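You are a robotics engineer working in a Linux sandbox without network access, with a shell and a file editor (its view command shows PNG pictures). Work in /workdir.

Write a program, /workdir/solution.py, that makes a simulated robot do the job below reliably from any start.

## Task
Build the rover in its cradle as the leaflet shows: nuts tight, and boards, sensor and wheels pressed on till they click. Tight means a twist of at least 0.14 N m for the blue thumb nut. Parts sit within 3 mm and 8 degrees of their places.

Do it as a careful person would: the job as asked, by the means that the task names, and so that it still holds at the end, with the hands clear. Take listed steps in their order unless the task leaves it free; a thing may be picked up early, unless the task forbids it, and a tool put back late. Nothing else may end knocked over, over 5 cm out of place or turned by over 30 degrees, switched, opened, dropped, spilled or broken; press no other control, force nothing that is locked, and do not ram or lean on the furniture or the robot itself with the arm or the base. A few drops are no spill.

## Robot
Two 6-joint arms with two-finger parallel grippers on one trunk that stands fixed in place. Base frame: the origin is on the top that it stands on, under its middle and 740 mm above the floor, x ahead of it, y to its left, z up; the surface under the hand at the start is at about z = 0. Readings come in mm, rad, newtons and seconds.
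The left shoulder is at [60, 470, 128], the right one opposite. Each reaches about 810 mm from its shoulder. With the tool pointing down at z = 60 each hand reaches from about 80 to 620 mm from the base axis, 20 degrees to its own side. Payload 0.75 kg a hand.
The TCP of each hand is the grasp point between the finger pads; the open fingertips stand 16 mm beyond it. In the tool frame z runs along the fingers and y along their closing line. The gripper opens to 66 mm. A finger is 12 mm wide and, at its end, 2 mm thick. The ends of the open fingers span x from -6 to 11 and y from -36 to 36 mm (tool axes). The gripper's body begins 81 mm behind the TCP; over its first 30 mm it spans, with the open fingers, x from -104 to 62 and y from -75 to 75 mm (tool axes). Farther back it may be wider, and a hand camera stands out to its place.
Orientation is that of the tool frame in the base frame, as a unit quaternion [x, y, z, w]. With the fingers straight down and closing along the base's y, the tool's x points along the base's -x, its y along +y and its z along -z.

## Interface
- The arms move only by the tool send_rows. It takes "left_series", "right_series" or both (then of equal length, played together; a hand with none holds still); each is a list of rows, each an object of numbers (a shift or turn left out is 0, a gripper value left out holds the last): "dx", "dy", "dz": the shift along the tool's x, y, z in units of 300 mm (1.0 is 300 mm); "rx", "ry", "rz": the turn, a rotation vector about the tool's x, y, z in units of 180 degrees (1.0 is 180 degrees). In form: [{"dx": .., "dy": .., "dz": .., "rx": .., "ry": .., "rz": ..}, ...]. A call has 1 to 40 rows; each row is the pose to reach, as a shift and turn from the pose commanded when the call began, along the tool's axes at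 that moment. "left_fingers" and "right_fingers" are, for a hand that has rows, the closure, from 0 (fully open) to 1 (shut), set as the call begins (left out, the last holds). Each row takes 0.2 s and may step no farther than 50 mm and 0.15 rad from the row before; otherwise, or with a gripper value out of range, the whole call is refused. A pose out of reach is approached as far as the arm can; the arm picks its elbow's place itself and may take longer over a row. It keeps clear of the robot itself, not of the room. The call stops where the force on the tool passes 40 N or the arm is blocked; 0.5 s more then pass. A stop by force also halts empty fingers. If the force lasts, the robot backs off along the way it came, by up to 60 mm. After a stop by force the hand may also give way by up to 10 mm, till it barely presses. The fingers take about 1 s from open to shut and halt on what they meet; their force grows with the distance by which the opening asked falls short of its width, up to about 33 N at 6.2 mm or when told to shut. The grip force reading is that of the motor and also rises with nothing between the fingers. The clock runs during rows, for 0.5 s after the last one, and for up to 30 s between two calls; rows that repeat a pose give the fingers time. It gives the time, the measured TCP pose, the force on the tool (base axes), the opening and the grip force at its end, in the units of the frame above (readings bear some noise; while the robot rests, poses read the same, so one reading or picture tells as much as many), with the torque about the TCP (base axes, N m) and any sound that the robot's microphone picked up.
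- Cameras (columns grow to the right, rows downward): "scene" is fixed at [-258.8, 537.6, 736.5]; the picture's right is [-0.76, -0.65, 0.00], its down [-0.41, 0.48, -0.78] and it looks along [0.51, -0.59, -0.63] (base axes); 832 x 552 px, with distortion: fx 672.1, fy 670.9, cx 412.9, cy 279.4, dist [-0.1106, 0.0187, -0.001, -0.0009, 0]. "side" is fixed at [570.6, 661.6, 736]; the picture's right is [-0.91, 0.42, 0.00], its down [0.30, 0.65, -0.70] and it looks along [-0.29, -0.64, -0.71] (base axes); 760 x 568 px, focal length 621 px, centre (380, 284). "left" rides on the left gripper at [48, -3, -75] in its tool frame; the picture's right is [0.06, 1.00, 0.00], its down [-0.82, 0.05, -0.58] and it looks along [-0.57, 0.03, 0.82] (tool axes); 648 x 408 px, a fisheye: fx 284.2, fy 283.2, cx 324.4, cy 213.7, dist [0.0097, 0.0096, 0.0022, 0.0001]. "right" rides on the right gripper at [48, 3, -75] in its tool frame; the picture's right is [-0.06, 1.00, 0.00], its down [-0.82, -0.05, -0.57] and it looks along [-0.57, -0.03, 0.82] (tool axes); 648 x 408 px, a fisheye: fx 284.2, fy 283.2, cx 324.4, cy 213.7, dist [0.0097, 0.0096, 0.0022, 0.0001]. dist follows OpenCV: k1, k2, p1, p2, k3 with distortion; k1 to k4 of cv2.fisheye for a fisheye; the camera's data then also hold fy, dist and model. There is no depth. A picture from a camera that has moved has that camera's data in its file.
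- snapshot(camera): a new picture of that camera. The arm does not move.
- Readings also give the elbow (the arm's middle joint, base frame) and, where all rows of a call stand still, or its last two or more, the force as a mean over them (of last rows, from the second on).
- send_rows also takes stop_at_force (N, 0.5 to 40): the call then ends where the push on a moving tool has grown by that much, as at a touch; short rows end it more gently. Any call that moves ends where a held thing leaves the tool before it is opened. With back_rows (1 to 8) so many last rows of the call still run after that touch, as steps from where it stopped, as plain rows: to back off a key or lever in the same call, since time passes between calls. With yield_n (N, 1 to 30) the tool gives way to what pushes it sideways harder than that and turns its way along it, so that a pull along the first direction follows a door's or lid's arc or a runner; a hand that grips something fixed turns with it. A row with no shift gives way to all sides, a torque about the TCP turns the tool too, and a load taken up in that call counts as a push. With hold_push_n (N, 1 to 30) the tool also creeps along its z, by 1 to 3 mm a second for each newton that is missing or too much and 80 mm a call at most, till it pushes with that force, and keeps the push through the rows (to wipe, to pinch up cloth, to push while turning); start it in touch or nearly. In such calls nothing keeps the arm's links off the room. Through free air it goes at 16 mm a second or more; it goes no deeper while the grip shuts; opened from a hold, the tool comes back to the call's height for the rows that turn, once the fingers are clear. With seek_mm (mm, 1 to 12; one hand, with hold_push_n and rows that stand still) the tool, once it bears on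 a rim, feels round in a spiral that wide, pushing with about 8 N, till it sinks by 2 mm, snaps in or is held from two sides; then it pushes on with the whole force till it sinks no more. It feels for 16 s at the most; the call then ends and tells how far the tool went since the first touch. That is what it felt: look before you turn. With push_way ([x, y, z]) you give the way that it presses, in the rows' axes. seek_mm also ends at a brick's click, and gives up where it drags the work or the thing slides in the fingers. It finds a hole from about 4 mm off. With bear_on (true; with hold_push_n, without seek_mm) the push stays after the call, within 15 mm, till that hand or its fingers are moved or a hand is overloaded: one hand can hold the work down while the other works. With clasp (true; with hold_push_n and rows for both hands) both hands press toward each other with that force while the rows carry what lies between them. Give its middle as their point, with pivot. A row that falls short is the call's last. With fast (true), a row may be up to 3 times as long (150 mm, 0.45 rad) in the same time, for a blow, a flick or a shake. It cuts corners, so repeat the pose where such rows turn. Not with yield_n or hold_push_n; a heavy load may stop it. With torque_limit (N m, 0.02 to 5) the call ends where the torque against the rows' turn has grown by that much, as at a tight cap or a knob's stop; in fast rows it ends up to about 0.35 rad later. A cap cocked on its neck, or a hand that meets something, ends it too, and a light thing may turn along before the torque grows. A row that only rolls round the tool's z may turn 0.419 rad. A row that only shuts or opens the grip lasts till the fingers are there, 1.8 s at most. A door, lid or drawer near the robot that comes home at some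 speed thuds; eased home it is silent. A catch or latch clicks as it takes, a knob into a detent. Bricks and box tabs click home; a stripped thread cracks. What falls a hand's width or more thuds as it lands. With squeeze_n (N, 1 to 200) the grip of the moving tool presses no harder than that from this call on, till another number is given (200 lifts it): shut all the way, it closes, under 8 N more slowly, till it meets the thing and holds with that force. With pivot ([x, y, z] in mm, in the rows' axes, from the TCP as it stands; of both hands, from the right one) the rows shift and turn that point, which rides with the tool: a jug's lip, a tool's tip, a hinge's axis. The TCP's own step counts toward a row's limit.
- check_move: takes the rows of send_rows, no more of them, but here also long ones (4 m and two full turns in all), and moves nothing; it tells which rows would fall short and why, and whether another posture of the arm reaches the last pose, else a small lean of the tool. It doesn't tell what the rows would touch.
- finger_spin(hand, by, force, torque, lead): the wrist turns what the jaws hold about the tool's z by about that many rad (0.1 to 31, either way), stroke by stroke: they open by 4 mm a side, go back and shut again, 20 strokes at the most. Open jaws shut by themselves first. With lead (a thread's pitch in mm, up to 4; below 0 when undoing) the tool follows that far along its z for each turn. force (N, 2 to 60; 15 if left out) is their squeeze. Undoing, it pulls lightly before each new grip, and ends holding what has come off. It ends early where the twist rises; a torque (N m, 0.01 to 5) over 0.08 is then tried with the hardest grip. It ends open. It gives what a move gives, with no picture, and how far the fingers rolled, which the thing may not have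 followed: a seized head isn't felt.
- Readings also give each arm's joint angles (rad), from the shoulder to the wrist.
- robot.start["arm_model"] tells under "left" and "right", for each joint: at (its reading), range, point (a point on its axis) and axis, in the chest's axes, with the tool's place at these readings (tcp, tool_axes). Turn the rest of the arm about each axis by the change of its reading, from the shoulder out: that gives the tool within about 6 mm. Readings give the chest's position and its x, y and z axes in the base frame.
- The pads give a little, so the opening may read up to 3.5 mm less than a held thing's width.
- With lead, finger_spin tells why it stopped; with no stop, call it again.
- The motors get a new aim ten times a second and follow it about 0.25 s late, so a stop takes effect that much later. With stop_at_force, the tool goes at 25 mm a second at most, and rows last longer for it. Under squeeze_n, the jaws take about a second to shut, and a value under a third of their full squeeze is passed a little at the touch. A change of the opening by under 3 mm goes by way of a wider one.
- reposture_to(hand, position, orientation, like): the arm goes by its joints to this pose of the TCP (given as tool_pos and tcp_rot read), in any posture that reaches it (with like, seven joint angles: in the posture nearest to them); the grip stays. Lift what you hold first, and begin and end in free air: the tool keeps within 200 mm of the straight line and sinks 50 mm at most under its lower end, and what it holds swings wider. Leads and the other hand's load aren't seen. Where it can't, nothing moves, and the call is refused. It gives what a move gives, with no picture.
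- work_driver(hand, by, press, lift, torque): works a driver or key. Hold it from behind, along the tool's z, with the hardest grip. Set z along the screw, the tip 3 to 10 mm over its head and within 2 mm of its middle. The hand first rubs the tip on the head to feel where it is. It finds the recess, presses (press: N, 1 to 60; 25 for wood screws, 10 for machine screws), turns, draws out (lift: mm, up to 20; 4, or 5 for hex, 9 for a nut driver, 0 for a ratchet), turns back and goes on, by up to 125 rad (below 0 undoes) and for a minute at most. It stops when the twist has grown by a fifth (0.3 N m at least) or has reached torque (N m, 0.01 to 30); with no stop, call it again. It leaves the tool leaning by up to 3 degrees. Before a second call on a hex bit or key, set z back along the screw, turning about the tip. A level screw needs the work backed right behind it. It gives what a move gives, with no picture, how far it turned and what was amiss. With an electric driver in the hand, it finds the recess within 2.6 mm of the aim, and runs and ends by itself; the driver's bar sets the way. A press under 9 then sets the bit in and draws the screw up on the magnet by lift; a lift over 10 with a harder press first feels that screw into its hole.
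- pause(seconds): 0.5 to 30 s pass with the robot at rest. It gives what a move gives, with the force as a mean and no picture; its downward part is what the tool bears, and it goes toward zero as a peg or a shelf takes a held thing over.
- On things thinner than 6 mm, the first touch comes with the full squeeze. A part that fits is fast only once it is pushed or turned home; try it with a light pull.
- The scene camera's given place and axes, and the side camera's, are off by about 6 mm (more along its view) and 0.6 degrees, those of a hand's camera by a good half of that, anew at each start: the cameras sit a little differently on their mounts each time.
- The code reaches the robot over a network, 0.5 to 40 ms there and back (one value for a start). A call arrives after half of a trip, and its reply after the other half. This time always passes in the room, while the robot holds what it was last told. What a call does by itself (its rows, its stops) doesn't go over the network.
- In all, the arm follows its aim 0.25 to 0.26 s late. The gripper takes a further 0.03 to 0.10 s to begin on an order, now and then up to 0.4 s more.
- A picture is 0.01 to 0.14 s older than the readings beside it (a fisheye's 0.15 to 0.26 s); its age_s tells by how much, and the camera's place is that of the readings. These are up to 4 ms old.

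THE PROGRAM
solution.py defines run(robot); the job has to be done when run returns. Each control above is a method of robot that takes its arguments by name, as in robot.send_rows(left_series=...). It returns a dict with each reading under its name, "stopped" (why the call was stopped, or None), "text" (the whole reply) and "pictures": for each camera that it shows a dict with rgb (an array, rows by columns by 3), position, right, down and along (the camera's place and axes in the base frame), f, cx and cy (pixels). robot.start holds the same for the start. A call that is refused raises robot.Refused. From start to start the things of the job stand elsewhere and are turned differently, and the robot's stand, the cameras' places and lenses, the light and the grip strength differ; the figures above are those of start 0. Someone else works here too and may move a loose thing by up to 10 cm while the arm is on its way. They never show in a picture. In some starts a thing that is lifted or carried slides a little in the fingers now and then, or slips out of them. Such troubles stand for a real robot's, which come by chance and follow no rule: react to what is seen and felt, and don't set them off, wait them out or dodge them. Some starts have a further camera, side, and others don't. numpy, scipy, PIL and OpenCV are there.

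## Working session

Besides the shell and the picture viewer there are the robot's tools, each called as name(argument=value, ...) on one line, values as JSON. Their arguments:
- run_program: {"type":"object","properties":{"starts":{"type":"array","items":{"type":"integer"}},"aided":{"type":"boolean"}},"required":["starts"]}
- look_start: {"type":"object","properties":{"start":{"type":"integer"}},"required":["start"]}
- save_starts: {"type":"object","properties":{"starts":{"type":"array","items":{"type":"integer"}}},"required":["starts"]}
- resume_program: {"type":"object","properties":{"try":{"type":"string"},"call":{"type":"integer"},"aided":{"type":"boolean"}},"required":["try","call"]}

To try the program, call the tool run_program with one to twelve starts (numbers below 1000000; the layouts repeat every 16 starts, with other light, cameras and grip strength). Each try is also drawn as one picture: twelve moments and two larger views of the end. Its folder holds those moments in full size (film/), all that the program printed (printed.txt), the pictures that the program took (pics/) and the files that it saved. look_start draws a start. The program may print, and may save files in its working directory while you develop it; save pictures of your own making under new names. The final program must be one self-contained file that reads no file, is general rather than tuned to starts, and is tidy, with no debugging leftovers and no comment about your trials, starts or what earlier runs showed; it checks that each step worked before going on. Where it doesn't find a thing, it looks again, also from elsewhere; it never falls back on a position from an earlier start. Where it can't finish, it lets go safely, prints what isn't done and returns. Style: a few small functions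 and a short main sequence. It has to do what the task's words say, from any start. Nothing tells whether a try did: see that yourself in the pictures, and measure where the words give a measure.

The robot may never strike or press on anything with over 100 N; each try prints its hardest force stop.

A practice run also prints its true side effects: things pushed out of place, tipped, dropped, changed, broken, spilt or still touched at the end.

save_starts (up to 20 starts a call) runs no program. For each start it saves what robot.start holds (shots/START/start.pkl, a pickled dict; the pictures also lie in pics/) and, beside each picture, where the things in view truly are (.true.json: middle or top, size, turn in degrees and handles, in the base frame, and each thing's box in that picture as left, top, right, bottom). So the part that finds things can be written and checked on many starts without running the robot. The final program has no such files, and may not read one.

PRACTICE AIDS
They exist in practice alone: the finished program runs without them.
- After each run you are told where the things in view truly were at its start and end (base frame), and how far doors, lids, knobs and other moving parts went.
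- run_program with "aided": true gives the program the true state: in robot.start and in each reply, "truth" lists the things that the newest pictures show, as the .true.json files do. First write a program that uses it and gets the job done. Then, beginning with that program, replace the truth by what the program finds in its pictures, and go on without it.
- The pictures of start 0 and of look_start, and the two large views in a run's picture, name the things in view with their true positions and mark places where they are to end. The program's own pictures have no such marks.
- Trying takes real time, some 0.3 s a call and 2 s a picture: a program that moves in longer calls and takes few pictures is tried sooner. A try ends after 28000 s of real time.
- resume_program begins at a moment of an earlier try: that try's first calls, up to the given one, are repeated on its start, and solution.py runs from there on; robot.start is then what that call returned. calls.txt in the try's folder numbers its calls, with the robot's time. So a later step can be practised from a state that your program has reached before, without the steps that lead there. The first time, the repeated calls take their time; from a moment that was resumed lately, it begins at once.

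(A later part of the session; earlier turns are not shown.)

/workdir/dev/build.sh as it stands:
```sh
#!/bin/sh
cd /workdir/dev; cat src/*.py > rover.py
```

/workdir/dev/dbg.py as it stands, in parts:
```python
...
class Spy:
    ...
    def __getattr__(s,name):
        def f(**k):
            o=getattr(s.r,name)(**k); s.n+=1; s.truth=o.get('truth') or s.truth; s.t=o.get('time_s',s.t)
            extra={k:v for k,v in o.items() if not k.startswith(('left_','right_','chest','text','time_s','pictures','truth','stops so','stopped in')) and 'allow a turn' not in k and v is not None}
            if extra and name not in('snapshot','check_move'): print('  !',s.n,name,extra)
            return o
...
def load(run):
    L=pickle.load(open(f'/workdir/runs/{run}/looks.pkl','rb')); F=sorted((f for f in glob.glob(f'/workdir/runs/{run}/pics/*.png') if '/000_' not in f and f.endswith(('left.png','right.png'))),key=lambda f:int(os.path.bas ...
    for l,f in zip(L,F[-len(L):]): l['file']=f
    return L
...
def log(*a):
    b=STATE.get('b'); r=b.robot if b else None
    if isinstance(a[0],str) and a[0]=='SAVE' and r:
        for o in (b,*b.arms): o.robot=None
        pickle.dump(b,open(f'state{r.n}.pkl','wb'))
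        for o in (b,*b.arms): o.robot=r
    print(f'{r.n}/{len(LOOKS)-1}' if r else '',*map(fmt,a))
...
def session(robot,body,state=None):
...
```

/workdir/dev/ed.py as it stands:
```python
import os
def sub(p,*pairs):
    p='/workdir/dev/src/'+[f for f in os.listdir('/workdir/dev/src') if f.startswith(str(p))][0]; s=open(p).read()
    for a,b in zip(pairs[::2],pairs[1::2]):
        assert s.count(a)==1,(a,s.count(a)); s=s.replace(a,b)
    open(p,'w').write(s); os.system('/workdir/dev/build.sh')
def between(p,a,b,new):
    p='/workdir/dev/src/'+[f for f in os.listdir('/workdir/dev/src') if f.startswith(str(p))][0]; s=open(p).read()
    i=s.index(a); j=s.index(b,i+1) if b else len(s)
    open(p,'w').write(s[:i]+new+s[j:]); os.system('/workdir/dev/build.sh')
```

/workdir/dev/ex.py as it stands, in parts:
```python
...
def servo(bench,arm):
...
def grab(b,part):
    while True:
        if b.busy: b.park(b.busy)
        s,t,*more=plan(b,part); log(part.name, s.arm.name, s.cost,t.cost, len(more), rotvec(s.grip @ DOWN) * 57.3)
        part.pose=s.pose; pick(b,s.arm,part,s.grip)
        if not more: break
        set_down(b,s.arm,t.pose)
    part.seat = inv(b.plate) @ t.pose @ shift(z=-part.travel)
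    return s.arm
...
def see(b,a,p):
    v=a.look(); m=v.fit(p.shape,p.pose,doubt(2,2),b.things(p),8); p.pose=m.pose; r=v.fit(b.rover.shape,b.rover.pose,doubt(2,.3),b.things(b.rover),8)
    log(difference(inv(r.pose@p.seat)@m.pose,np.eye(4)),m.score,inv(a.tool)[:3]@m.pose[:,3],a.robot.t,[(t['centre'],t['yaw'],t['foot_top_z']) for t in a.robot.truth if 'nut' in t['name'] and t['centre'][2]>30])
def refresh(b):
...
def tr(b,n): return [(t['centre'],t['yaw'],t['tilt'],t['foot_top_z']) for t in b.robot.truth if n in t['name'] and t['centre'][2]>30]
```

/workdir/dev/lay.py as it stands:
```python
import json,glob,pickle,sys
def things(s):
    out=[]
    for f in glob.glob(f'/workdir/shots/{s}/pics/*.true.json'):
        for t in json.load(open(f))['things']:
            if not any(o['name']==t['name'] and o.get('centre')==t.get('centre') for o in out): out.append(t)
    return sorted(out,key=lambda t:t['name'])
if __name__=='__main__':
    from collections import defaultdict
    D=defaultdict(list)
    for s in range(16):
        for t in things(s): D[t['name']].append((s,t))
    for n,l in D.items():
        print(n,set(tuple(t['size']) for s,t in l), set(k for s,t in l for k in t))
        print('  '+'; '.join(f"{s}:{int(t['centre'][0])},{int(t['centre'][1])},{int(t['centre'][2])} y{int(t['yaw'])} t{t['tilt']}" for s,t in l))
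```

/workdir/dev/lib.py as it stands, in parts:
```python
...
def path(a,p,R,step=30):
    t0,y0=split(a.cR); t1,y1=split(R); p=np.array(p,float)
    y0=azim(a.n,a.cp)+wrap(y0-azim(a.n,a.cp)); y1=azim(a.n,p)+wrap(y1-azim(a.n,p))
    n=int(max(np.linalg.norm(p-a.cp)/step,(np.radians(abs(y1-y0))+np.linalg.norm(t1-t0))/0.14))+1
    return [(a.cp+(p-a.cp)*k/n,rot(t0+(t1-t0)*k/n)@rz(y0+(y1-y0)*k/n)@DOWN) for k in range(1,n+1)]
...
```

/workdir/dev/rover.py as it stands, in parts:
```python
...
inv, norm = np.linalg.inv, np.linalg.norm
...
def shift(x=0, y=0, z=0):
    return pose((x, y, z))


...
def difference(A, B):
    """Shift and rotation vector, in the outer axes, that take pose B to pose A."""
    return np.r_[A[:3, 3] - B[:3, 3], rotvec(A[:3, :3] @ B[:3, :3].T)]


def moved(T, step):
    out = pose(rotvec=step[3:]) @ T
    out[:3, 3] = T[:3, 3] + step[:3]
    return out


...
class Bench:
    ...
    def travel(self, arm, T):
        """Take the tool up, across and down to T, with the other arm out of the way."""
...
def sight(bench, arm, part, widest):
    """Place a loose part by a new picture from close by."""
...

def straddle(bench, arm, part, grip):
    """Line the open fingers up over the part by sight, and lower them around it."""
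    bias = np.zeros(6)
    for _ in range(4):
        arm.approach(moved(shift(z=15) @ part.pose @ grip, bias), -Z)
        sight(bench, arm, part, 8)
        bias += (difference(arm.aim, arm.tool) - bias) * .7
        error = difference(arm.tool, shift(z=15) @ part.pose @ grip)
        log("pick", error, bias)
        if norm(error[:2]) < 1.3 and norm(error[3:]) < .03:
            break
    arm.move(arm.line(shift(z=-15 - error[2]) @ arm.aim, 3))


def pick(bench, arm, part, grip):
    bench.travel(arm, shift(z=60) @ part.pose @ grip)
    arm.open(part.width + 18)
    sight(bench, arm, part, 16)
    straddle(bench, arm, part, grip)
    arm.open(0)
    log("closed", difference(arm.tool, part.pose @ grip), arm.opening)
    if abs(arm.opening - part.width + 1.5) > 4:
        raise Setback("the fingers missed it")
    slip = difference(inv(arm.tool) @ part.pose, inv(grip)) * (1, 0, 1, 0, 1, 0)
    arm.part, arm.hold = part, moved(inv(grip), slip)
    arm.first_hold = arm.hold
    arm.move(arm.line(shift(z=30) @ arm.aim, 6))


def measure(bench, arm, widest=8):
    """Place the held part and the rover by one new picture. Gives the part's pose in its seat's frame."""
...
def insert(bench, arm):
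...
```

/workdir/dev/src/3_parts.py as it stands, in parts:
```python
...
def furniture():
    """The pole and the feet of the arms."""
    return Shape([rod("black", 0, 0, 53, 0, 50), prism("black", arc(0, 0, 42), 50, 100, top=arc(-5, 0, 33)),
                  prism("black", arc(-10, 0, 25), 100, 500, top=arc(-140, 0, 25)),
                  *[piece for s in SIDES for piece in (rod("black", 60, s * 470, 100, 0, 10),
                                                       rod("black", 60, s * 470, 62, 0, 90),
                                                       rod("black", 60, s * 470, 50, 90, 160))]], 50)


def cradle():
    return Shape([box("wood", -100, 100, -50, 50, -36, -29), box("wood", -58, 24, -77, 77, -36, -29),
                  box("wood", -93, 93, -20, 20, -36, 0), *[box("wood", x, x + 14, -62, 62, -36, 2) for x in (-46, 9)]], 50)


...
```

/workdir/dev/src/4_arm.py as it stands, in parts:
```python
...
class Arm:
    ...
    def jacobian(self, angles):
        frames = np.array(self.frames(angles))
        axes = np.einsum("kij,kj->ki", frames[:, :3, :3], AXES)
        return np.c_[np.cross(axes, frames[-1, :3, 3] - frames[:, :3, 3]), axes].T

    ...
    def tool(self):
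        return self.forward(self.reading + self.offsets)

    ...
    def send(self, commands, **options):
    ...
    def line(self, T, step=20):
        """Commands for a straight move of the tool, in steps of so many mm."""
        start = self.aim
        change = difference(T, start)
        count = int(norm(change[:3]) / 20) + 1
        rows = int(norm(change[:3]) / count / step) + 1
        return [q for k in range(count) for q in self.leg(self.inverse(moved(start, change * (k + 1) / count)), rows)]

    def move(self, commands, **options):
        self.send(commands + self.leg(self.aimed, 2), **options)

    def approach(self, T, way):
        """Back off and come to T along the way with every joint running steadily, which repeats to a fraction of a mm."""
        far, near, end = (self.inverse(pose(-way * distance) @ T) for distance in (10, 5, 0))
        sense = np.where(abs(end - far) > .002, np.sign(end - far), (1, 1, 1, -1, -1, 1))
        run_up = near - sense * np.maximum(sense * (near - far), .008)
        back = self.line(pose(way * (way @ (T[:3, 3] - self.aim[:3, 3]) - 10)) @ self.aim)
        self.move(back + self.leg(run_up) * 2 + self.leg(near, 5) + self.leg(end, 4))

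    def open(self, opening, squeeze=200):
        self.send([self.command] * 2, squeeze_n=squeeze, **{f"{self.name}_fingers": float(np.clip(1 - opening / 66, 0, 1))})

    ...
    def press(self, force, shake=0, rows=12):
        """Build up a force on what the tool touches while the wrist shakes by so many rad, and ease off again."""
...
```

resume_program(try="024_start3", call=393, aided=true)

```text
start 3: the program ran to its end; ended at 884 s after 59 calls; force stops 0; side effects: none; picture: runs/027_start3/film.png
truly, at the start (base frame, mm): gear motor middle [236.0, 207.0, 11.0], turned -150.0 degrees; spacer sleeve middle [113.0, -226.0, 11.0], turned -28.0 degrees; gear motor middle [86.0, -98.0, 11.0], turned 31.0 degrees; spacer sleeve middle [302.0, -129.0, 11.0], turned -116.0 degrees; battery pack middle [397.0, 116.0, 9.0], turned -107.0 degrees; rover deck middle [400.0, 319.0, 19.0], turned -81.0 degrees; rover wheel middle [340.0, 185.0, 27.0], turned 0.0 degrees; blue thumb nut middle [26.0, -352.0, 7.0], turned 151.0 degrees; rover wheel middle [340.0, -205.0, 27.0], turned 0.0 degrees; blue thumb nut middle [184.0, -248.0, 7.0], turned -61.0 degrees; rover controller board middle [180.0, -145.0, 5.0], turned -158.0 degrees; motor shield middle [280.0, -371.0, 10.0], turned -132.0 degrees; distance sensor middle [379.0, -301.0, 14.0], turned 35.0 degrees; rover chassis middle [289.0, -10.0, 45.0], turned -90.0 degrees; rover leaflet middle [602.0, 6.0, 133.0], turned -91.0 degrees
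truly, at the end (base frame, mm): gear motor middle [328.0, 39.0, 45.0], turned 179.0 degrees; spacer sleeve middle [358.0, -12.0, 45.0], turned -41.0 degrees; gear motor middle [327.0, -61.0, 45.0], turned 7.0 degrees; battery pack middle [300.0, -11.0, 43.0], turned -91.0 degrees; rover deck middle [299.0, -11.0, 63.0], turned -91.0 degrees; rover wheel middle [340.0, 185.0, 27.0], turned 0.0 degrees; blue thumb nut middle [26.0, -352.0, 7.0], turned 151.0 degrees; rover wheel middle [340.0, -205.0, 27.0], turned 0.0 degrees; blue thumb nut middle [242.0, -10.0, 68.0], turned 144.0 degrees; rover controller board middle [180.0, -145.0, 5.0], turned -158.0 degrees; motor shield middle [280.0, -371.0, 10.0], turned -132.0 degrees; distance sensor middle [379.0, -301.0, 14.0], turned 35.0 degrees; rover chassis middle [289.0, -10.0, 45.0], turned -91.0 degrees
```

```bash
cd /workdir; cat runs/027_start3/log.txt | grep -v pick
```

```text
406/-1 rear nut right 13.16 7.61 0 [0.0 20.0 0.0]
  ! 407 send_rows {'right hand out of reach, approached as far as the arm can': "row 20 (row 20: the arm would meet the robot's body; short by 10.0 mm and 0.0 rad)"}
407/-1 the right arm was stopped
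451/13 rear nut right 11.12 7.61 0 [0.0 20.0 0.0]
  ! 452 send_rows {'right hand out of reach, approached as far as the arm can': "row 20 (row 20: the arm would meet the robot's body; short by 9.0 mm and 0.0 rad)"}
Traceback (most recent call last):
  File "/workdir/dev/rover.py", line 773, in travel
    arm.move(arm.line(rise) + [q for angles in routes[np.argmax(rooms)][1:] for q in arm.leg(angles, pace)] +
    ~~~~~~~~^^^^^^^^^^^^^^^^^^^^^^^^^^^^^^^^^^^^^^^^^^^^^^^^^^^^^^^^^^^^^^^^^^^^^^^^^^^^^^^^^^^^^^^^^^^^^^^^^
  File "/workdir/dev/rover.py", line 656, in move
    self.send(commands + self.leg(self.aimed, 2), **options)
    ~~~~~~~~~^^^^^^^^^^^^^^^^^^^^^^^^^^^^^^^^^^^^^^^^^^^^^^^
  File "/workdir/dev/rover.py", line 626, in send
    raise Setback(f"the {self.name} arm was stopped")
rover.Setback: the right arm was stopped

During handling of the above exception, another exception occurred:

Traceback (most recent call last):
  File "/workdir/dev/rover.py", line 773, in travel
    arm.move(arm.line(rise) + [q for angles in routes[np.argmax(rooms)][1:] for q in arm.leg(angles, pace)] +
    ~~~~~~~~^^^^^^^^^^^^^^^^^^^^^^^^^^^^^^^^^^^^^^^^^^^^^^^^^^^^^^^^^^^^^^^^^^^^^^^^^^^^^^^^^^^^^^^^^^^^^^^^^
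  File "/workdir/dev/rover.py", line 656, in move
    self.send(commands + self.leg(self.aimed, 2), **options)
    ~~~~~~~~~^^^^^^^^^^^^^^^^^^^^^^^^^^^^^^^^^^^^^^^^^^^^^^^
  File "/workdir/dev/rover.py", line 626, in send
    raise Setback(f"the {self.name} arm was stopped")
rover.Setback: the right arm was stopped
real 50 cpu 5
```

```bash
cd /workdir/dev; python3 - <<'E'
from ed import *
between(3,'                  *[piece for s in SIDES for piece in (rod("black", 60','def cradle','''                  *[rod("black", 60, s * 470, *size) for s in SIDES for size in ((100, 0, 95), (50, 95, 160))]], 50)


''')
sub(7,'bench.travel(arm, shift(z=60) @ part.pose @ grip)','bench.travel(arm, part.pose @ grip @ shift(z=-60))',
'arm.move(arm.line(shift(z=30) @ arm.aim, 6))','arm.move(arm.line(shift(z=12) @ arm.aim, 4) + arm.line(arm.aim @ shift(z=-45), 10))')
E
sed -i 's/        if b.busy: b.park(b.busy)/        if b.busy: b.park(b.busy)\n        for a in b.arms: a.open(part.width+18)/' ex.py
```

```text
(no output)
```

resume_program(try="024_start3", call=393, aided=true)

```text
start 3: the program ran to its end; ended at 898 s after 53 calls; force stops 0; side effects: none; picture: runs/028_start3/film.png
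truly, at the start (base frame, mm): gear motor middle [236.0, 207.0, 11.0], turned -150.0 degrees; spacer sleeve middle [113.0, -226.0, 11.0], turned -28.0 degrees; gear motor middle [86.0, -98.0, 11.0], turned 31.0 degrees; spacer sleeve middle [302.0, -129.0, 11.0], turned -116.0 degrees; battery pack middle [397.0, 116.0, 9.0], turned -107.0 degrees; rover deck middle [400.0, 319.0, 19.0], turned -81.0 degrees; rover wheel middle [340.0, 185.0, 27.0], turned 0.0 degrees; blue thumb nut middle [26.0, -352.0, 7.0], turned 151.0 degrees; rover wheel middle [340.0, -205.0, 27.0], turned 0.0 degrees; blue thumb nut middle [184.0, -248.0, 7.0], turned -61.0 degrees; rover controller board middle [180.0, -145.0, 5.0], turned -158.0 degrees; motor shield middle [280.0, -371.0, 10.0], turned -132.0 degrees; distance sensor middle [379.0, -301.0, 14.0], turned 35.0 degrees; rover chassis middle [289.0, -10.0, 45.0], turned -90.0 degrees; rover leaflet middle [602.0, 6.0, 133.0], turned -91.0 degrees
truly, at the end (base frame, mm): gear motor middle [328.0, 39.0, 45.0], turned 179.0 degrees; gear motor middle [327.0, -61.0, 45.0], turned 7.0 degrees; battery pack middle [300.0, -11.0, 43.0], turned -91.0 degrees; rover deck middle [299.0, -11.0, 63.0], turned -91.0 degrees; rover wheel middle [340.0, 185.0, 27.0], turned 0.0 degrees; blue thumb nut middle [26.0, -352.0, 7.0], turned 151.0 degrees; rover wheel middle [340.0, -205.0, 27.0], turned 0.0 degrees; blue thumb nut middle [242.0, -10.0, 68.0], turned 144.0 degrees; rover controller board middle [180.0, -145.0, 5.0], turned -158.0 degrees; motor shield middle [280.0, -371.0, 10.0], turned -132.0 degrees; distance sensor middle [379.0, -301.0, 14.0], turned 35.0 degrees; rover chassis middle [289.0, -10.0, 45.0], turned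 -91.0 degrees
```

```bash
cd /workdir; cat runs/028_start3/log.txt | grep -v pick | cut -c1-200
```

```text
400/-1 rear nut right 16.58 7.61 0 [0.0 20.0 0.0]
  ! 404 send_rows {'right hand out of reach, approached as far as the arm can': "row 3 (row 3: the arm would meet the robot's body; short by 4.0 mm and 0.0 rad)"}
404/0 the right arm was stopped
440/14 rear nut right 14.25 7.61 0 [0.0 20.0 0.0]
  ! 446 send_rows {'right hand out of reach, approached as far as the arm can': "row 4 (row 4: the arm would meet the robot's body; short by 4.0 mm and 0.017 rad)"}
Traceback (most recent call last):
  File "/workdir/dev/rover.py", line 662, in approach
    self.move(back + self.leg(run_up) * 2 + self.leg(near, 5) + self.leg(end, 4))
    ~~~~~~~~~^^^^^^^^^^^^^^^^^^^^^^^^^^^^^^^^^^^^^^^^^^^^^^^^^^^^^^^^^^^^^^^^^^^^
  File "/workdir/dev/rover.py", line 654, in move
    self.send(commands + self.leg(self.aimed, 2), **options)
    ~~~~~~~~~^^^^^^^^^^^^^^^^^^^^^^^^^^^^^^^^^^^^^^^^^^^^^^^
  File "/workdir/dev/rover.py", line 624, in send
    raise Setback(f"the {self.name} arm was stopped")
rover.Setback: the right arm was stopped

During handling of the above exception, another exception occurred:

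Traceback (most recent call last):
  File "/workdir/dev/rover.py", line 662, in approach
    self.move(back + self.leg(run_up) * 2 + self.leg(near, 5) + self.leg(end, 4))
    ~~~~~~~~~^^^^^^^^^^^^^^^^^^^^^^^^^^^^^^^^^^^^^^^^^^^^^^^^^^^^^^^^^^^^^^^^^^^^
  File "/workdir/dev/rover.py", line 654, in move
    self.send(commands + self.leg(self.aimed, 2), **options)
    ~~~~~~~~~^^^^^^^^^^^^^^^^^^^^^^^^^^^^^^^^^^^^^^^^^^^^^^^
  File "/workdir/dev/rover.py", line 624, in send
    raise Setback(f"the {self.name} arm was stopped")
rover.Setback: the right arm was stopped
real 56 cpu 5
```

```bash
cd /workdir/dev; python3 - <<'E'
from ed import *
between(7,'def straddle(','def pick(','''def straddle(bench, arm, part, grip):
    """Line the open fingers up over the part by sight, and lower them around it."""
    bias, over, way = np.zeros(6), grip @ shift(z=-15), (part.pose @ grip)[:3, 2]
    for _ in range(4):
        arm.approach(moved(part.pose @ over, bias), way)
        sight(bench, arm, part, 8)
        bias += (difference(arm.aim, arm.tool) - bias) * .7
        error = difference(inv(part.pose @ over) @ arm.tool, np.eye(4))
        log("pick", error, bias)
        if norm(error[:2]) < 1.3 and norm(error[3:]) < .03:
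            break
    arm.move(arm.line(arm.aim @ shift(z=15 - error[2]), 3))


''')
sub(7,'arm.line(shift(z=12) @ arm.aim, 4) + arm.line(arm.aim @ shift(z=-45), 10)','arm.line(arm.aim @ shift(z=-50), 7)')
from dbg import *
b=pickle.load(open('../runs/024_start3/state393.pkl','rb')); print([np.degrees(a.offsets) for a in b.arms])
E
sed -i "s/if extra and name not in('snapshot','check_move')/if extra and name not in('snapshot',)/" dbg.py
```

```text
[array([ 0.67, -0.02,  0.01, -2.13, -1.05,  1.77]), array([ 0.13, -0.26, -0.24, -1.15, -1.09, -2.79])]
```

resume_program(try="024_start3", call=393, aided=true)

```text
start 3: the program ran to its end; ended at 1352 s after 260 calls; force stops 1, the hardest at 40 N; side effects: rv shield is still touched; picture: runs/029_start3/film.png
truly, at the start (base frame, mm): gear motor middle [236.0, 207.0, 11.0], turned -150.0 degrees; spacer sleeve middle [113.0, -226.0, 11.0], turned -28.0 degrees; gear motor middle [86.0, -98.0, 11.0], turned 31.0 degrees; spacer sleeve middle [302.0, -129.0, 11.0], turned -116.0 degrees; battery pack middle [397.0, 116.0, 9.0], turned -107.0 degrees; rover deck middle [400.0, 319.0, 19.0], turned -81.0 degrees; rover wheel middle [340.0, 185.0, 27.0], turned 0.0 degrees; blue thumb nut middle [26.0, -352.0, 7.0], turned 151.0 degrees; rover wheel middle [340.0, -205.0, 27.0], turned 0.0 degrees; blue thumb nut middle [184.0, -248.0, 7.0], turned -61.0 degrees; rover controller board middle [180.0, -145.0, 5.0], turned -158.0 degrees; motor shield middle [280.0, -371.0, 10.0], turned -132.0 degrees; distance sensor middle [379.0, -301.0, 14.0], turned 35.0 degrees; rover chassis middle [289.0, -10.0, 45.0], turned -90.0 degrees; rover leaflet middle [602.0, 6.0, 133.0], turned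 -91.0 degrees
truly, at the end (base frame, mm): gear motor middle [327.0, 39.0, 45.0], turned -161.0 degrees; gear motor middle [327.0, -60.0, 45.0], turned 27.0 degrees; spacer sleeve middle [241.0, -11.0, 45.0], turned -115.0 degrees; battery pack middle [299.0, -11.0, 43.0], turned -90.0 degrees; rover deck middle [299.0, -11.0, 63.0], turned -90.0 degrees; rover wheel middle [340.0, 185.0, 27.0], turned 0.0 degrees; blue thumb nut middle [357.0, -11.0, 68.0], turned -174.0 degrees; rover wheel middle [340.0, -205.0, 27.0], turned 0.0 degrees; blue thumb nut middle [241.0, -10.0, 68.0], turned 145.0 degrees; rover controller board middle [299.0, -11.0, 71.0], turned -90.0 degrees; motor shield middle [299.0, -11.0, 80.0], turned -90.0 degrees; distance sensor middle [215.0, -16.0, 51.0], turned -91.0 degrees; rover chassis middle [288.0, -10.0, 45.0], turned -90.0 degrees; rover leaflet middle [602.0, 6.0, 133.0], turned -91.0 degrees
```

```bash
cd /workdir; cat runs/029_start3/log.txt | grep -v pick | cut -c1-220
```

```text
  ! 397 check_move {'right hand would fall short': "row 1 (row 1: the arm would meet the robot's body; short by 142.0 mm and 0.75 rad; no clear posture reaches the last pose from here; it does with the tool turned by [-0
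  ! 398 check_move {'every row is in reach': ''}
  ! 399 check_move {'right hand would fall short': "row 1 (row 1: the arm would meet the robot's body; short by 143.0 mm and 0.768 rad; another posture of the arm reaches the last pose)"}
  ! 400 check_move {'every row is in reach': ''}
400/-1 rear nut right 16.58 7.61 0 [0.0 20.0 0.0]
409/2 closed [0.2 1.3 -0.0 0.2 0.0 0.6] 20.40
412/3 miss [-1.4 -0.6 20.4 -0.4 -1.1 0.5] 0.84 0.87 [-1.0 -0.2 0.2 0.2 -0.9 0.1] [1.2 0.6 1.3]
414/4 miss [-0.8 0.4 8.9 -0.1 -0.5 -0.4] 0.86 0.88 [-1.0 -0.2 0.1 0.2 -1.3 0.2] [-1.9 -2.6 0.4]
416/5 miss [1.3 1.7 5.5 0.2 -0.2 -0.0] 0.82 0.84 [-1.1 -0.1 0.2 0.1 -1.4 0.1] [0.3 -1.0 0.9]
418/6 miss [-0.5 -0.5 6.5 -0.3 0.2 0.0] 0.87 0.87 [-1.0 -0.2 0.1 0.3 -1.3 0.2] [1.2 2.6 1.2]
420/7 miss [-0.7 -1.1 6.1 -0.0 0.1 0.2] 0.83 0.89 [-1.0 -0.2 0.1 0.3 -1.3 0.2] [2.2 3.5 0.9]
422/8 miss [-0.4 -0.0 6.5 0.2 -0.4 0.2] 0.88 0.88 [-1.1 -0.1 0.1 0.2 -1.6 0.2] [0.3 -1.6 0.3]
423/8 dipped
424/9 miss [0.1 0.4 0.7 0.9 -1.0 0.1] 0.93 0.88 [-1.3 -0.1 0.1 0.0 -2.2 0.1] [-0.1 -3.4 0.3]
426/9 pressed
427/10 miss [-0.2 -0.2 -1.2 0.4 -0.5 -0.1] 0.92 0.87 [-0.7 -0.0 -0.3 0.2 -1.5 0.2] [-0.1 0.0 0.4]
430/11 regrip [-6.0 0.0 -3.2 -0.7 -20.8 -2.2] [360.2 -12.2 68.1]
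442/14 regrip [-1.1 -2.0 -4.6 -0.5 -0.1 0.1] [360.8 -11.9 66.8]
457/19 regrip [-1.1 -1.2 -5.7 -0.3 0.0 -0.2] [360.6 -12.2 66.3]
466/21 regrip [0.6 0.1 -4.8 -0.0 -0.3 -0.3] [360.8 -12.4 65.8]
477/24 regrip [-0.7 -0.6 -1.7 -0.5 -0.1 -0.2] [360.5 -12.6 64.9]
483/25 regrip [-1.3 -1.2 -0.9 -0.8 0.2 -0.1] [360.6 -12.7 64.0]
489/26 regrip [-0.9 -1.2 -1.1 -0.7 0.1 -0.1] [360.7 -12.4 63.7]
495/27 regrip [-0.9 -0.9 -0.2 -0.7 0.0 -0.4] [360.4 -12.4 63.1]
  ! 497 send_rows {'stopped': 'stopped in row 5 (right hand): the torque grew by the amount asked; the commanded pose is now the measured one'}
501/28 regrip [-1.6 -1.7 0.0 -0.4 -0.2 0.5] [360.2 -12.6 62.7]
511/31 regrip [0.1 -1.2 -0.8 -0.3 0.4 -0.3] [360.4 -12.7 61.8]
  ! 513 send_rows {'stopped': 'stopped in row 8 (right hand): the torque grew by the amount asked; the commanded pose is now the measured one'}
518/32 SAVE
518/32 [([358.0, -11.0, 68.0], -175.0, 0, [61.0, 74.0]), ([242.0, -10.0, 68.0], 144.0, 0, [61.0, 74.0])]
  ! 522 check_move {'every row is in reach': ''}
  ! 523 check_move {'every row is in reach': ''}
523/32 sensor right 4.64 7.63 0 [0.0 -0.0 180.0]
530/34 closed [1.0 0.8 -0.6 0.1 -0.6 -0.1] 44.00
531/34 SAVE
534/35 miss [1.5 1.4 22.2 0.6 -0.1 0.3] 0.49 0.88 [0.7 -0.1 -0.7 0.3 -0.2 -0.0] [2.4 2.8 1.3]
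536/36 miss [1.6 0.9 17.5 0.8 -0.2 -0.4] 0.55 0.90 [0.6 -0.1 -0.8 0.3 -0.4 -0.1] [-0.7 -4.7 8.8]
538/37 miss [-1.1 0.2 0.5 -0.8 0.1 -0.0] 0.58 0.87 [0.4 -0.0 -0.6 0.1 -0.6 -0.2] [1.5 3.6 4.2]
540/38 miss [0.4 0.7 7.9 0.2 -0.2 -0.2] 0.58 0.89 [0.6 -0.1 -0.8 0.2 -0.4 -0.1] [-0.3 -4.2 5.7]
542/39 miss [0.4 -0.3 8.0 -0.0 0.1 0.0] 0.60 0.89 [0.6 -0.1 -0.8 0.2 -0.5 -0.1] [0.2 -1.5 7.4]
544/40 miss [0.4 -0.0 7.8 0.4 0.0 -0.1] 0.61 0.85 [0.6 -0.1 -0.7 0.2 -0.4 -0.1] [-0.6 -3.3 13.8]
544/40 [([217.0, -9.0, 57.0], -91.0, 1, [43.0, 72.0])]
547/41 miss [-1.1 -3.0 3.3 -0.9 0.6 -0.3] 0.60 0.86 [0.5 -0.0 -0.7 0.1 -0.7 -0.2] [-1.5 -2.8 0.3]
547/41 5 [([216.0, -12.0, 53.0], -91.0, 1, [39.0, 67.0])]
550/42 miss [-1.5 -4.3 2.7 -1.8 1.1 -0.8] 0.61 0.85 [0.4 0.0 -1.1 -0.4 -1.1 0.2] [-1.1 -4.6 1.4]
550/42 10 [([216.0, -13.0, 52.0], -91.0, 2, [38.0, 67.0])]
553/43 miss [-1.4 -4.8 2.4 -2.0 0.9 -0.8] 0.59 0.86 [0.4 -0.0 -1.2 -0.5 -1.0 0.4] [-1.2 -1.9 2.9]
553/43 15 [([216.0, -14.0, 52.0], -91.0, 2, [37.0, 67.0])]
556/44 miss [-1.2 -5.1 2.4 -2.3 0.8 -0.6] 0.59 0.87 [0.5 -0.0 -1.3 -0.6 -1.2 0.3] [0.6 3.9 4.2]
556/44 20 [([216.0, -14.0, 52.0], -90.0, 3, [37.0, 67.0])]
559/45 miss [-1.0 -5.4 2.2 -2.6 0.6 -0.3] 0.59 0.87 [0.5 0.1 -1.3 -0.6 -1.3 0.3] [0.1 1.0 4.1]
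559/45 25 [([216.0, -15.0, 52.0], -90.0, 3, [37.0, 67.0])]
562/46 SAVE
  ! 566 check_move {'every row is in reach': ''}
  ! 567 check_move {'every row is in reach': ''}
567/46 controller right 7.54 4.95 0 [0.0 -0.0 0.0]
574/48 closed [0.3 0.1 0.2 0.2 -0.0 -0.5] 52.90
575/48 SAVE
577/49 miss [-0.4 1.9 21.7 0.4 0.3 0.0] 0.81 0.86 [-0.3 0.0 -0.3 -0.2 0.5 0.0] [0.9 4.5 2.4]
579/50 miss [1.8 -0.1 9.3 0.1 -0.1 -0.0] 0.84 0.84 [-0.3 0.0 -0.3 -0.2 0.5 0.0] [3.3 4.6 1.9]
581/51 miss [-1.0 -0.1 7.5 0.0 0.1 -0.1] 0.73 0.87 [-0.3 0.0 -0.3 -0.2 0.6 0.1] [0.8 0.8 1.4]
583/52 miss [-0.1 -1.0 5.5 -0.1 0.0 -0.1] 0.74 0.85 [-0.3 0.0 -0.3 -0.3 0.5 0.0] [-2.6 -5.2 -0.7]
585/53 miss [-0.4 -0.6 6.4 -0.1 0.0 0.0] 0.76 0.86 [-0.3 0.0 -0.3 -0.3 0.5 0.0] [-4.0 -7.8 -1.9]
587/54 miss [0.2 -0.4 7.0 -0.0 0.0 -0.0] 0.76 0.84 [-0.3 0.0 -0.4 -0.2 0.6 0.0] [1.1 1.8 0.8]
589/55 miss [-0.0 -0.1 0.8 -0.5 0.2 -0.1] 0.67 0.82 [-0.3 0.0 -0.4 -0.2 0.4 0.0] [0.8 -0.4 1.6]
589/55 [([300.0, -10.0, 72.0], -90.0, 0, [66.0, 77.0])]
  ! 590 send_rows {'heard': 'snap'}
592/56 miss [-0.5 -0.3 -0.2 -0.2 -0.1 -0.7] 0.77 0.79 [-0.4 0.0 -0.4 -0.3 -0.0 0.1] [0.6 2.3 2.3]
592/56 5 [([300.0, -10.0, 71.0], -90.0, 0, [66.0, 76.0])]
595/57 miss [-0.4 -0.3 -0.1 -0.1 -0.0 -0.7] 0.66 0.79 [-0.4 0.1 -0.6 -0.3 -0.2 0.2] [-0.2 0.1 3.8]
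595/57 10 [([300.0, -10.0, 71.0], -90.0, 0, [66.0, 76.0])]
598/58 miss [-0.5 -0.3 -0.2 -0.1 -0.2 -0.7] 0.71 0.78 [-0.4 0.0 -0.7 -0.2 -0.5 0.3] [0.6 1.5 2.5]
598/58 15 [([300.0, -11.0, 71.0], -91.0, 0, [66.0, 76.0])]
601/59 miss [-0.5 -0.3 -0.2 -0.1 -0.1 -0.7] 0.72 0.78 [-0.4 0.0 -0.9 -0.1 -0.6 0.4] [0.4 0.2 0.9]
601/59 20 [([300.0, -11.0, 71.0], -91.0, 0, [66.0, 76.0])]
604/60 miss [-0.4 -0.3 -0.2 -0.0 -0.2 -0.7] 0.72 0.78 [-0.4 -0.0 -1.3 -0.0 -0.9 0.3] [0.3 -0.5 1.1]
604/60 25 [([300.0, -11.0, 71.0], -91.0, 0, [66.0, 76.0])]
607/61 SAVE
  ! 611 check_move {'every row is in reach': ''}
  ! 612 check_move {'every row is in reach': ''}
612/61 shield right 4.80 5.35 0 [0.0 -0.0 0.0]
619/63 closed [0.7 -0.0 0.1 0.1 -0.4 -0.1] 52.90
620/63 SAVE
622/64 miss [-1.1 0.9 22.6 -0.0 0.0 0.3] 0.97 0.88 [0.1 -0.1 0.2 0.3 0.2 0.2] [0.4 -0.4 1.2]
624/65 miss [1.2 0.2 9.2 0.2 0.1 -0.2] 0.96 0.83 [0.1 -0.1 0.2 0.3 0.3 0.1] [0.4 -1.0 -1.1]
626/66 miss [-0.9 -2.3 8.8 -0.3 -0.1 0.3] 0.96 0.84 [0.1 -0.1 0.2 0.3 0.2 0.2] [1.4 3.1 2.2]
628/67 miss [0.8 0.3 8.6 0.0 -0.1 -0.1] 0.99 0.85 [0.1 -0.1 0.1 0.2 0.2 0.1] [-0.9 -1.8 0.6]
630/68 miss [-1.7 -1.0 8.0 -0.2 0.1 -0.2] 0.97 0.84 [0.1 -0.1 0.2 0.2 0.1 0.2] [-2.8 -6.5 -1.0]
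632/69 miss [1.1 1.0 8.7 0.2 -0.0 0.2] 0.98 0.84 [0.1 -0.1 0.2 0.2 0.2 0.2] [-3.2 -6.3 -1.4]
634/70 miss [0.9 1.9 8.5 0.1 -0.2 -0.1] 0.98 0.85 [0.1 -0.1 0.2 0.2 0.2 0.2] [-0.5 -2.7 0.0]
636/71 miss [-1.1 -0.0 7.7 -0.0 0.0 -0.1] 0.96 0.85 [0.1 -0.1 0.2 0.2 0.2 0.2] [-0.8 -2.8 -0.6]
638/72 miss [0.4 -0.8 8.1 -0.1 -0.0 0.2] 0.96 0.85 [0.1 -0.1 0.2 0.2 0.2 0.2] [1.4 -0.3 0.3]
640/73 miss [0.1 -0.4 3.5 -0.3 0.1 0.2] 0.96 0.84 [0.1 -0.1 0.3 0.2 0.1 0.2] [-1.4 -2.6 -0.1]
640/73 [([299.0, -11.0, 83.0], -90.0, 0, [73.0, 94.0])]
  ! 641 send_rows {'heard': 'snap, pop'}
643/74 miss [-0.2 -0.1 -0.1 -0.3 0.2 -0.3] 0.98 0.81 [0.1 -0.1 0.2 0.2 -0.1 0.2] [0.8 1.7 2.4]
643/74 5 [([299.0, -10.0, 80.0], -90.0, 0, [70.0, 90.0])]
646/75 miss [-0.4 -0.4 -0.1 -0.1 0.1 -0.5] 0.98 0.78 [0.1 -0.1 0.2 0.0 -0.3 0.2] [-1.5 -1.9 0.0]
646/75 10 [([299.0, -11.0, 80.0], -91.0, 0, [70.0, 90.0])]
649/76 miss [-0.8 -0.7 0.0 -0.0 -0.0 -0.5] 0.97 0.75 [0.0 -0.1 0.1 0.0 -0.5 0.2] [-3.7 -9.2 -2.2]
649/76 15 [([299.0, -11.0, 80.0], -91.0, 0, [70.0, 90.0])]
652/77 miss [-0.8 -0.7 -0.0 0.1 -0.0 -0.4] 0.98 0.74 [0.0 -0.1 0.1 0.0 -0.7 0.2] [-1.2 -3.6 -1.0]
652/77 20 [([299.0, -11.0, 80.0], -90.0, 0, [70.0, 90.0])]
  ! 653 send_rows {'stopped': 'stopped in row 13 (right hand): the force on the tool passed its limit at 40 N (the readings are from after the stop); the commanded pose is now the measured one'}
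Traceback (most recent call last):
  File "solution.py", line 10, in body
    a.press(f*way,.012); measure(b,a); log(f,tr(b,p.name))
    ~~~~~~~^^^^^^^^^^^^
  File "/workdir/dev/rover.py", line 697, in press
    self.send([firm + load * min(1, 1.5 * k / rows) + shake * np.array([0, 0, 0, np.cos(k), np.sin(k), 2 * np.sin(.6 * k)])
    ~~~~~~~~~^^^^^^^^^^^^^^^^^^^^^^^^^^^^^^^^^^^^^^^^^^^^^^^^^^^^^^^^^^^^^^^^^^^^^^^^^^^^^^^^^^^^^^^^^^^^^^^^^^^^^^^^^^^^^^
  File "/workdir/dev/rover.py", line 624, in send
    raise Setback(f"the {self.name} arm was stopped")
rover.Setback: the right arm was stopped
real 557 cpu 16
```

```bash
cd /workdir; sed -i "s/if extra and name not in('snapshot',)/if extra and name not in('snapshot','check_move')/" dev/dbg.py
cat > solution.py <<'E'
import sys; sys.path.insert(0,'/workdir/dev')
from ex import *
def body(b):
    a=b.arms[0]; p=a.part; way=servo(b,a); log('SAVE')
    a.press(5*way,.012); measure(b,a)
    def pull():
        for k in range(3):
            a.move(a.line(shift(z=3)@a.aim,1)); measure(b,a); log(tr(b,'shield'),tr(b,'controller'),tr(b,'chassis'))
    pull()
    for k in range(8):
        a.move(a.line(shift(z=-2)@a.aim,.5)); measure(b,a)
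    pull()
def run(robot): session(robot,body,('029_start3',620))
E
```

```text
(no output)
```

resume_program(try="029_start3", call=620, aided=true)

```text
start 3: the program ran to its end; ended at 1339 s after 39 calls; force stops 0; side effects: rv shield is still touched; picture: runs/030_start3/film.png
truly, at the start (base frame, mm): gear motor middle [236.0, 207.0, 11.0], turned -150.0 degrees; spacer sleeve middle [113.0, -226.0, 11.0], turned -28.0 degrees; gear motor middle [86.0, -98.0, 11.0], turned 31.0 degrees; spacer sleeve middle [302.0, -129.0, 11.0], turned -116.0 degrees; battery pack middle [397.0, 116.0, 9.0], turned -107.0 degrees; rover deck middle [400.0, 319.0, 19.0], turned -81.0 degrees; rover wheel middle [340.0, 185.0, 27.0], turned 0.0 degrees; blue thumb nut middle [26.0, -352.0, 7.0], turned 151.0 degrees; rover wheel middle [340.0, -205.0, 27.0], turned 0.0 degrees; blue thumb nut middle [184.0, -248.0, 7.0], turned -61.0 degrees; rover controller board middle [180.0, -145.0, 5.0], turned -158.0 degrees; motor shield middle [280.0, -371.0, 10.0], turned -132.0 degrees; distance sensor middle [379.0, -301.0, 14.0], turned 35.0 degrees; rover chassis middle [289.0, -10.0, 45.0], turned -90.0 degrees; rover leaflet middle [602.0, 6.0, 133.0], turned -91.0 degrees
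truly, at the end (base frame, mm): gear motor middle [328.0, 39.0, 45.0], turned 179.0 degrees; gear motor middle [327.0, -60.0, 45.0], turned 8.0 degrees; spacer sleeve middle [242.0, -10.0, 45.0], turned -115.0 degrees; battery pack middle [299.0, -10.0, 43.0], turned -90.0 degrees; rover deck middle [299.0, -10.0, 63.0], turned -91.0 degrees; rover wheel middle [340.0, 185.0, 27.0], turned 0.0 degrees; blue thumb nut middle [358.0, -10.0, 68.0], turned -173.0 degrees; rover wheel middle [340.0, -205.0, 27.0], turned 0.0 degrees; blue thumb nut middle [242.0, -10.0, 68.0], turned 145.0 degrees; rover controller board middle [300.0, -10.0, 76.0], turned -91.0 degrees; motor shield middle [299.0, -10.0, 85.0], turned -91.0 degrees; distance sensor middle [216.0, -10.0, 49.0], turned -91.0 degrees; rover chassis middle [288.0, -10.0, 45.0], turned -90.0 degrees; rover leaflet middle [602.0, 6.0, 133.0], turned -91.0 degrees
```

```bash
cd /workdir; cat runs/030_start3/log.txt | grep -v pick | cut -c1-220
```

```text
622/0 miss [-2.0 -0.4 21.5 -0.6 0.3 0.8] 0.98 0.88 [-0.2 -0.2 0.4 0.5 0.2 0.2] [-4.2 -7.8 -0.8]
624/1 miss [0.8 -0.7 9.9 -0.1 0.0 -0.2] 0.99 0.84 [-0.2 -0.2 0.3 0.5 0.3 0.2] [3.4 5.5 2.4]
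626/2 miss [0.5 -0.0 7.9 0.0 -0.1 0.0] 0.97 0.86 [-0.3 -0.2 0.4 0.5 0.3 0.2] [1.3 1.7 1.3]
628/3 miss [-0.5 -0.5 2.7 -0.5 0.1 0.0] 0.96 0.83 [-0.2 -0.2 0.4 0.5 0.2 0.2] [-1.1 -2.4 0.0]
628/3 SAVE
  ! 629 send_rows {'heard': 'snap, pop'}
631/4 miss [-0.4 -0.3 0.0 -0.3 0.1 -0.6] 0.97 0.79 [-0.2 -0.2 0.4 0.4 0.2 0.2] [0.6 0.6 2.8]
633/5 miss [-0.4 -0.1 3.4 -0.3 -0.0 -0.6] 0.99 0.87 [-0.2 -0.2 0.4 0.4 0.2 0.2] [3.1 5.9 -1.6]
633/5 [([299.0, -11.0, 83.0], -91.0, 0, [73.0, 93.0])] [([300.0, -11.0, 74.0], -91.0, 0, [69.0, 79.0])] [([288.0, -10.0, 45.0], -90.0, 0, [17.0, 72.0])]
635/6 miss [-0.6 0.1 6.8 -0.2 -0.2 -0.5] 0.95 0.81 [-0.2 -0.2 0.4 0.4 0.2 0.2] [4.2 5.5 -1.0]
635/6 [([299.0, -10.0, 87.0], -91.0, 0, [76.0, 97.0])] [([300.0, -10.0, 77.0], -91.0, 0, [72.0, 83.0])] [([288.0, -10.0, 45.0], -90.0, 0, [17.0, 72.0])]
637/7 miss [-1.1 -0.8 9.0 -0.5 -0.1 -0.5] 0.95 0.81 [-0.2 -0.1 0.4 0.4 0.2 0.2] [0.6 1.6 -2.9]
637/7 [([299.0, -11.0, 89.0], -91.0, 0, [78.0, 99.0])] [([299.0, -11.0, 80.0], -91.0, 0, [74.0, 85.0])] [([288.0, -10.0, 45.0], -90.0, 0, [17.0, 72.0])]
639/8 miss [-0.9 -1.2 5.6 -0.4 0.3 -0.5] 0.98 0.83 [-0.3 -0.2 0.4 0.4 0.2 0.2] [-0.7 -0.2 0.8]
641/9 miss [-1.1 -1.1 3.9 -0.5 0.3 -0.5] 0.98 0.78 [-0.3 -0.2 0.4 0.4 0.2 0.2] [0.9 1.1 0.0]
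643/10 miss [-0.3 -0.1 1.1 -0.1 0.1 -0.6] 0.98 0.82 [-0.2 -0.2 0.4 0.4 0.2 0.2] [4.1 6.4 1.8]
645/11 miss [-0.2 -0.7 1.1 -0.3 -0.0 -0.6] 0.99 0.83 [-0.2 -0.1 0.4 0.4 0.1 0.2] [-2.8 -3.9 0.4]
647/12 miss [-0.2 -0.6 -0.0 -0.3 0.1 -0.6] 0.98 0.80 [-0.2 -0.2 0.4 0.4 0.2 0.2] [0.0 0.4 2.0]
649/13 miss [-0.1 0.0 -0.1 -0.0 0.0 -0.5] 0.97 0.85 [-0.2 -0.2 0.4 0.4 0.2 0.1] [1.0 1.7 4.1]
651/14 miss [-0.1 0.1 -0.1 0.1 -0.0 -0.5] 0.98 0.85 [-0.2 -0.1 0.4 0.3 0.1 0.2] [3.6 4.5 8.7]
653/15 miss [-0.1 0.1 -0.1 0.3 -0.1 -0.5] 0.98 0.86 [-0.2 -0.1 0.4 0.3 0.2 0.1] [1.5 2.9 9.8]
655/16 miss [-0.2 -0.1 1.3 0.3 -0.2 -0.5] 0.97 0.86 [-0.1 -0.1 0.3 0.3 0.2 0.1] [0.3 0.2 -1.2]
655/16 [([300.0, -10.0, 81.0], -91.0, 0, [71.0, 91.0])] [([300.0, -10.0, 72.0], -91.0, 0, [67.0, 77.0])] [([288.0, -10.0, 45.0], -90.0, 0, [17.0, 72.0])]
657/17 miss [-0.3 -0.2 2.6 0.2 -0.3 -0.5] 0.97 0.84 [-0.2 -0.1 0.4 0.3 0.2 0.1] [2.3 4.6 -0.5]
657/17 [([300.0, -10.0, 82.0], -91.0, 0, [72.0, 93.0])] [([300.0, -10.0, 73.0], -91.0, 0, [68.0, 78.0])] [([288.0, -10.0, 45.0], -90.0, 0, [17.0, 72.0])]
659/18 miss [-0.8 -0.5 5.3 0.0 -0.0 -0.5] 0.96 0.84 [-0.2 -0.1 0.4 0.3 0.2 0.1] [-2.0 -1.0 -2.4]
659/18 [([299.0, -10.0, 85.0], -91.0, 0, [75.0, 95.0])] [([300.0, -10.0, 76.0], -91.0, 0, [71.0, 81.0])] [([288.0, -10.0, 45.0], -90.0, 0, [17.0, 72.0])]
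real 68 cpu 6
```

```bash
cd /workdir; cat >> dev/ex.py <<'E'
def creep(b,a,way,n,d=1.,pic=True):
    for k in range(n):
        load=a.jacobian(a.aimed)[:3].T@way/STIFFNESS
        a.send(list(np.linspace(a.command,a.command+load*d,4)[1:])+[a.command+load*d]*2)
        log(k,a.tool[:3,3],np.array(a.reply[a.name+'_mean force']))
        if a.reply.get('heard'): return
E
cat > solution.py <<'E'
import sys; sys.path.insert(0,'/workdir/dev')
from ex import *
def body(b):
    a=b.arms[0]; p=a.part; way=servo(b,a)
    creep(b,a,way,14,2); measure(b,a)
    creep(b,a,way,6,2); measure(b,a)
    for k in range(3):
        a.move(a.line(shift(z=2)@a.aim,1)); measure(b,a); log(tr(b,'shield'),tr(b,'controller'),tr(b,'chassis'))
def run(robot): session(robot,body,('029_start3',620))
E
```

```text
(no output)
```

resume_program(try="029_start3", call=620, aided=true)

```text
start 3: the program ran to its end; ended at 1332 s after 29 calls; force stops 0; side effects: rv shield is still touched; picture: runs/031_start3/film.png
truly, at the start (base frame, mm): gear motor middle [236.0, 207.0, 11.0], turned -150.0 degrees; spacer sleeve middle [113.0, -226.0, 11.0], turned -28.0 degrees; gear motor middle [86.0, -98.0, 11.0], turned 31.0 degrees; spacer sleeve middle [302.0, -129.0, 11.0], turned -116.0 degrees; battery pack middle [397.0, 116.0, 9.0], turned -107.0 degrees; rover deck middle [400.0, 319.0, 19.0], turned -81.0 degrees; rover wheel middle [340.0, 185.0, 27.0], turned 0.0 degrees; blue thumb nut middle [26.0, -352.0, 7.0], turned 151.0 degrees; rover wheel middle [340.0, -205.0, 27.0], turned 0.0 degrees; blue thumb nut middle [184.0, -248.0, 7.0], turned -61.0 degrees; rover controller board middle [180.0, -145.0, 5.0], turned -158.0 degrees; motor shield middle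 [280.0, -371.0, 10.0], turned -132.0 degrees; distance sensor middle [379.0, -301.0, 14.0], turned 35.0 degrees; rover chassis middle [289.0, -10.0, 45.0], turned -90.0 degrees; rover leaflet middle [602.0, 6.0, 133.0], turned -91.0 degrees
truly, at the end (base frame, mm): gear motor middle [328.0, 39.0, 45.0], turned 179.0 degrees; gear motor middle [327.0, -60.0, 45.0], turned 8.0 degrees; battery pack middle [299.0, -11.0, 43.0], turned -90.0 degrees; rover deck middle [299.0, -11.0, 63.0], turned -91.0 degrees; rover wheel middle [340.0, 185.0, 27.0], turned 0.0 degrees; blue thumb nut middle [358.0, -11.0, 68.0], turned -173.0 degrees; rover wheel middle [340.0, -205.0, 27.0], turned 0.0 degrees; blue thumb nut middle [242.0, -10.0, 68.0], turned 145.0 degrees; rover controller board middle [300.0, -10.0, 80.0], turned -91.0 degrees; motor shield middle [299.0, -10.0, 89.0], turned -90.0 degrees; distance sensor middle [216.0, -10.0, 49.0], turned -91.0 degrees; rover chassis middle [288.0, -10.0, 45.0], turned -90.0 degrees; rover leaflet middle [602.0, 6.0, 133.0], turned -91.0 degrees
```

```bash
cd /workdir; cat runs/031_start3/log.txt | grep -v pick | cut -c1-220
```

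```text
622/0 miss [-0.9 0.6 22.9 -0.2 0.1 0.7] 0.99 0.91 [-0.2 -0.2 0.4 0.5 0.3 0.2] [0.1 0.4 2.4]
624/1 miss [1.1 -0.2 9.3 0.1 0.2 -0.2] 0.97 0.84 [-0.2 -0.2 0.3 0.5 0.4 0.2] [3.6 6.0 2.4]
626/2 miss [-0.4 -0.4 8.6 0.0 -0.1 -0.1] 0.97 0.86 [-0.2 -0.2 0.4 0.4 0.3 0.2] [3.3 5.1 2.0]
628/3 miss [0.4 0.5 6.5 0.0 -0.0 0.0] 0.96 0.87 [-0.3 -0.2 0.4 0.5 0.3 0.2] [2.0 2.5 0.4]
630/4 miss [0.0 0.4 9.7 0.2 -0.1 0.2] 0.98 0.87 [-0.3 -0.2 0.4 0.4 0.3 0.2] [2.8 4.7 0.8]
632/5 miss [-0.5 -0.5 3.6 -0.6 0.1 0.2] 0.94 0.83 [-0.3 -0.2 0.4 0.4 0.3 0.2] [2.6 2.2 1.5]
633/5 0 [304.4 -12.5 99.1] [-3.6 -7.1 -0.8]
634/5 1 [304.4 -12.3 97.7] [-0.7 -2.0 2.0]
  ! 635 send_rows {'heard': 'snap, pop'}
635/5 2 [304.5 -12.4 96.9] [4.8 7.5 9.3]
636/6 miss [-0.6 -0.5 0.1 -0.7 -0.0 -0.0] 0.97 0.76 [-0.2 -0.2 0.4 0.4 0.2 0.2] [5.2 8.0 8.9]
637/6 0 [304.5 -12.4 96.9] [-0.2 -2.1 6.5]
638/6 1 [304.5 -12.3 97.0] [-1.9 -4.4 8.7]
639/6 2 [304.5 -12.3 96.9] [-1.7 -3.6 10.9]
640/6 3 [304.4 -12.4 96.8] [4.3 6.0 17.1]
641/6 4 [304.5 -12.3 96.9] [-2.2 -4.1 15.5]
642/6 5 [304.6 -12.3 96.9] [1.4 1.6 20.5]
643/7 miss [-0.7 -0.6 0.0 -0.7 0.1 -0.1] 0.97 0.76 [-0.2 -0.1 0.4 0.4 0.2 0.2] [1.0 0.9 22.0]
645/8 miss [-0.7 -0.7 4.5 -0.6 0.1 -0.1] 0.99 0.85 [-0.2 -0.1 0.4 0.3 0.2 0.2] [4.0 8.3 -0.9]
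645/8 [([299.0, -11.0, 84.0], -90.0, 1, [74.0, 95.0])] [([299.0, -11.0, 75.0], -91.0, 1, [70.0, 81.0])] [([288.0, -10.0, 45.0], -90.0, 0, [17.0, 72.0])]
647/9 miss [-0.3 0.8 9.4 -0.1 -0.4 -0.1] 0.96 0.77 [-0.2 -0.1 0.4 0.4 0.2 0.2] [6.2 10.8 0.4]
647/9 [([299.0, -10.0, 89.0], -90.0, 0, [79.0, 99.0])] [([300.0, -10.0, 80.0], -91.0, 0, [75.0, 85.0])] [([288.0, -10.0, 45.0], -90.0, 0, [17.0, 72.0])]
649/10 miss [-1.2 -0.6 9.7 -0.4 -0.3 -0.0] 0.96 0.82 [-0.2 -0.1 0.4 0.4 0.2 0.2] [5.4 9.1 0.2]
649/10 [([299.0, -10.0, 89.0], -90.0, 0, [79.0, 100.0])] [([300.0, -10.0, 80.0], -91.0, 0, [75.0, 86.0])] [([288.0, -10.0, 45.0], -90.0, 0, [17.0, 72.0])]
real 49 cpu 4
```

```bash
cd /workdir; cat > solution.py <<'E'
import sys; sys.path.insert(0,'/workdir/dev')
from ex import *
def body(b):
    a=b.arms[0]; p=a.part; way=servo(b,a); T=a.aim
    a.open(64); a.move(a.line(shift(z=17)@a.aim,4)); a.open(43.5); see(b,a,p); log(tr(b,'shield'))
    creep(b,a,way,20,2); see(b,a,p)
    creep(b,a,way,4,2)
    a.move(a.line(shift(z=17)@T,4)); a.open(66); a.move(a.line(shift(z=-2)@T,4)); a.open(0)
    for k in range(3):
        a.move(a.line(shift(z=2)@a.aim,1)); measure(b,a); log(tr(b,'shield'),tr(b,'controller'),tr(b,'chassis'))
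def run(robot): session(robot,body,('029_start3',620))
E
sed -i "s/,a.robot.t,\[(t\['centre'\],t\['yaw'\],t\['foot_top_z'\]) for t in a.robot.truth if 'nut' in t\['name'\] and t\['centre'\]\[2\]>30\])/)/" dev/ex.py
```

```text
(no output)
```

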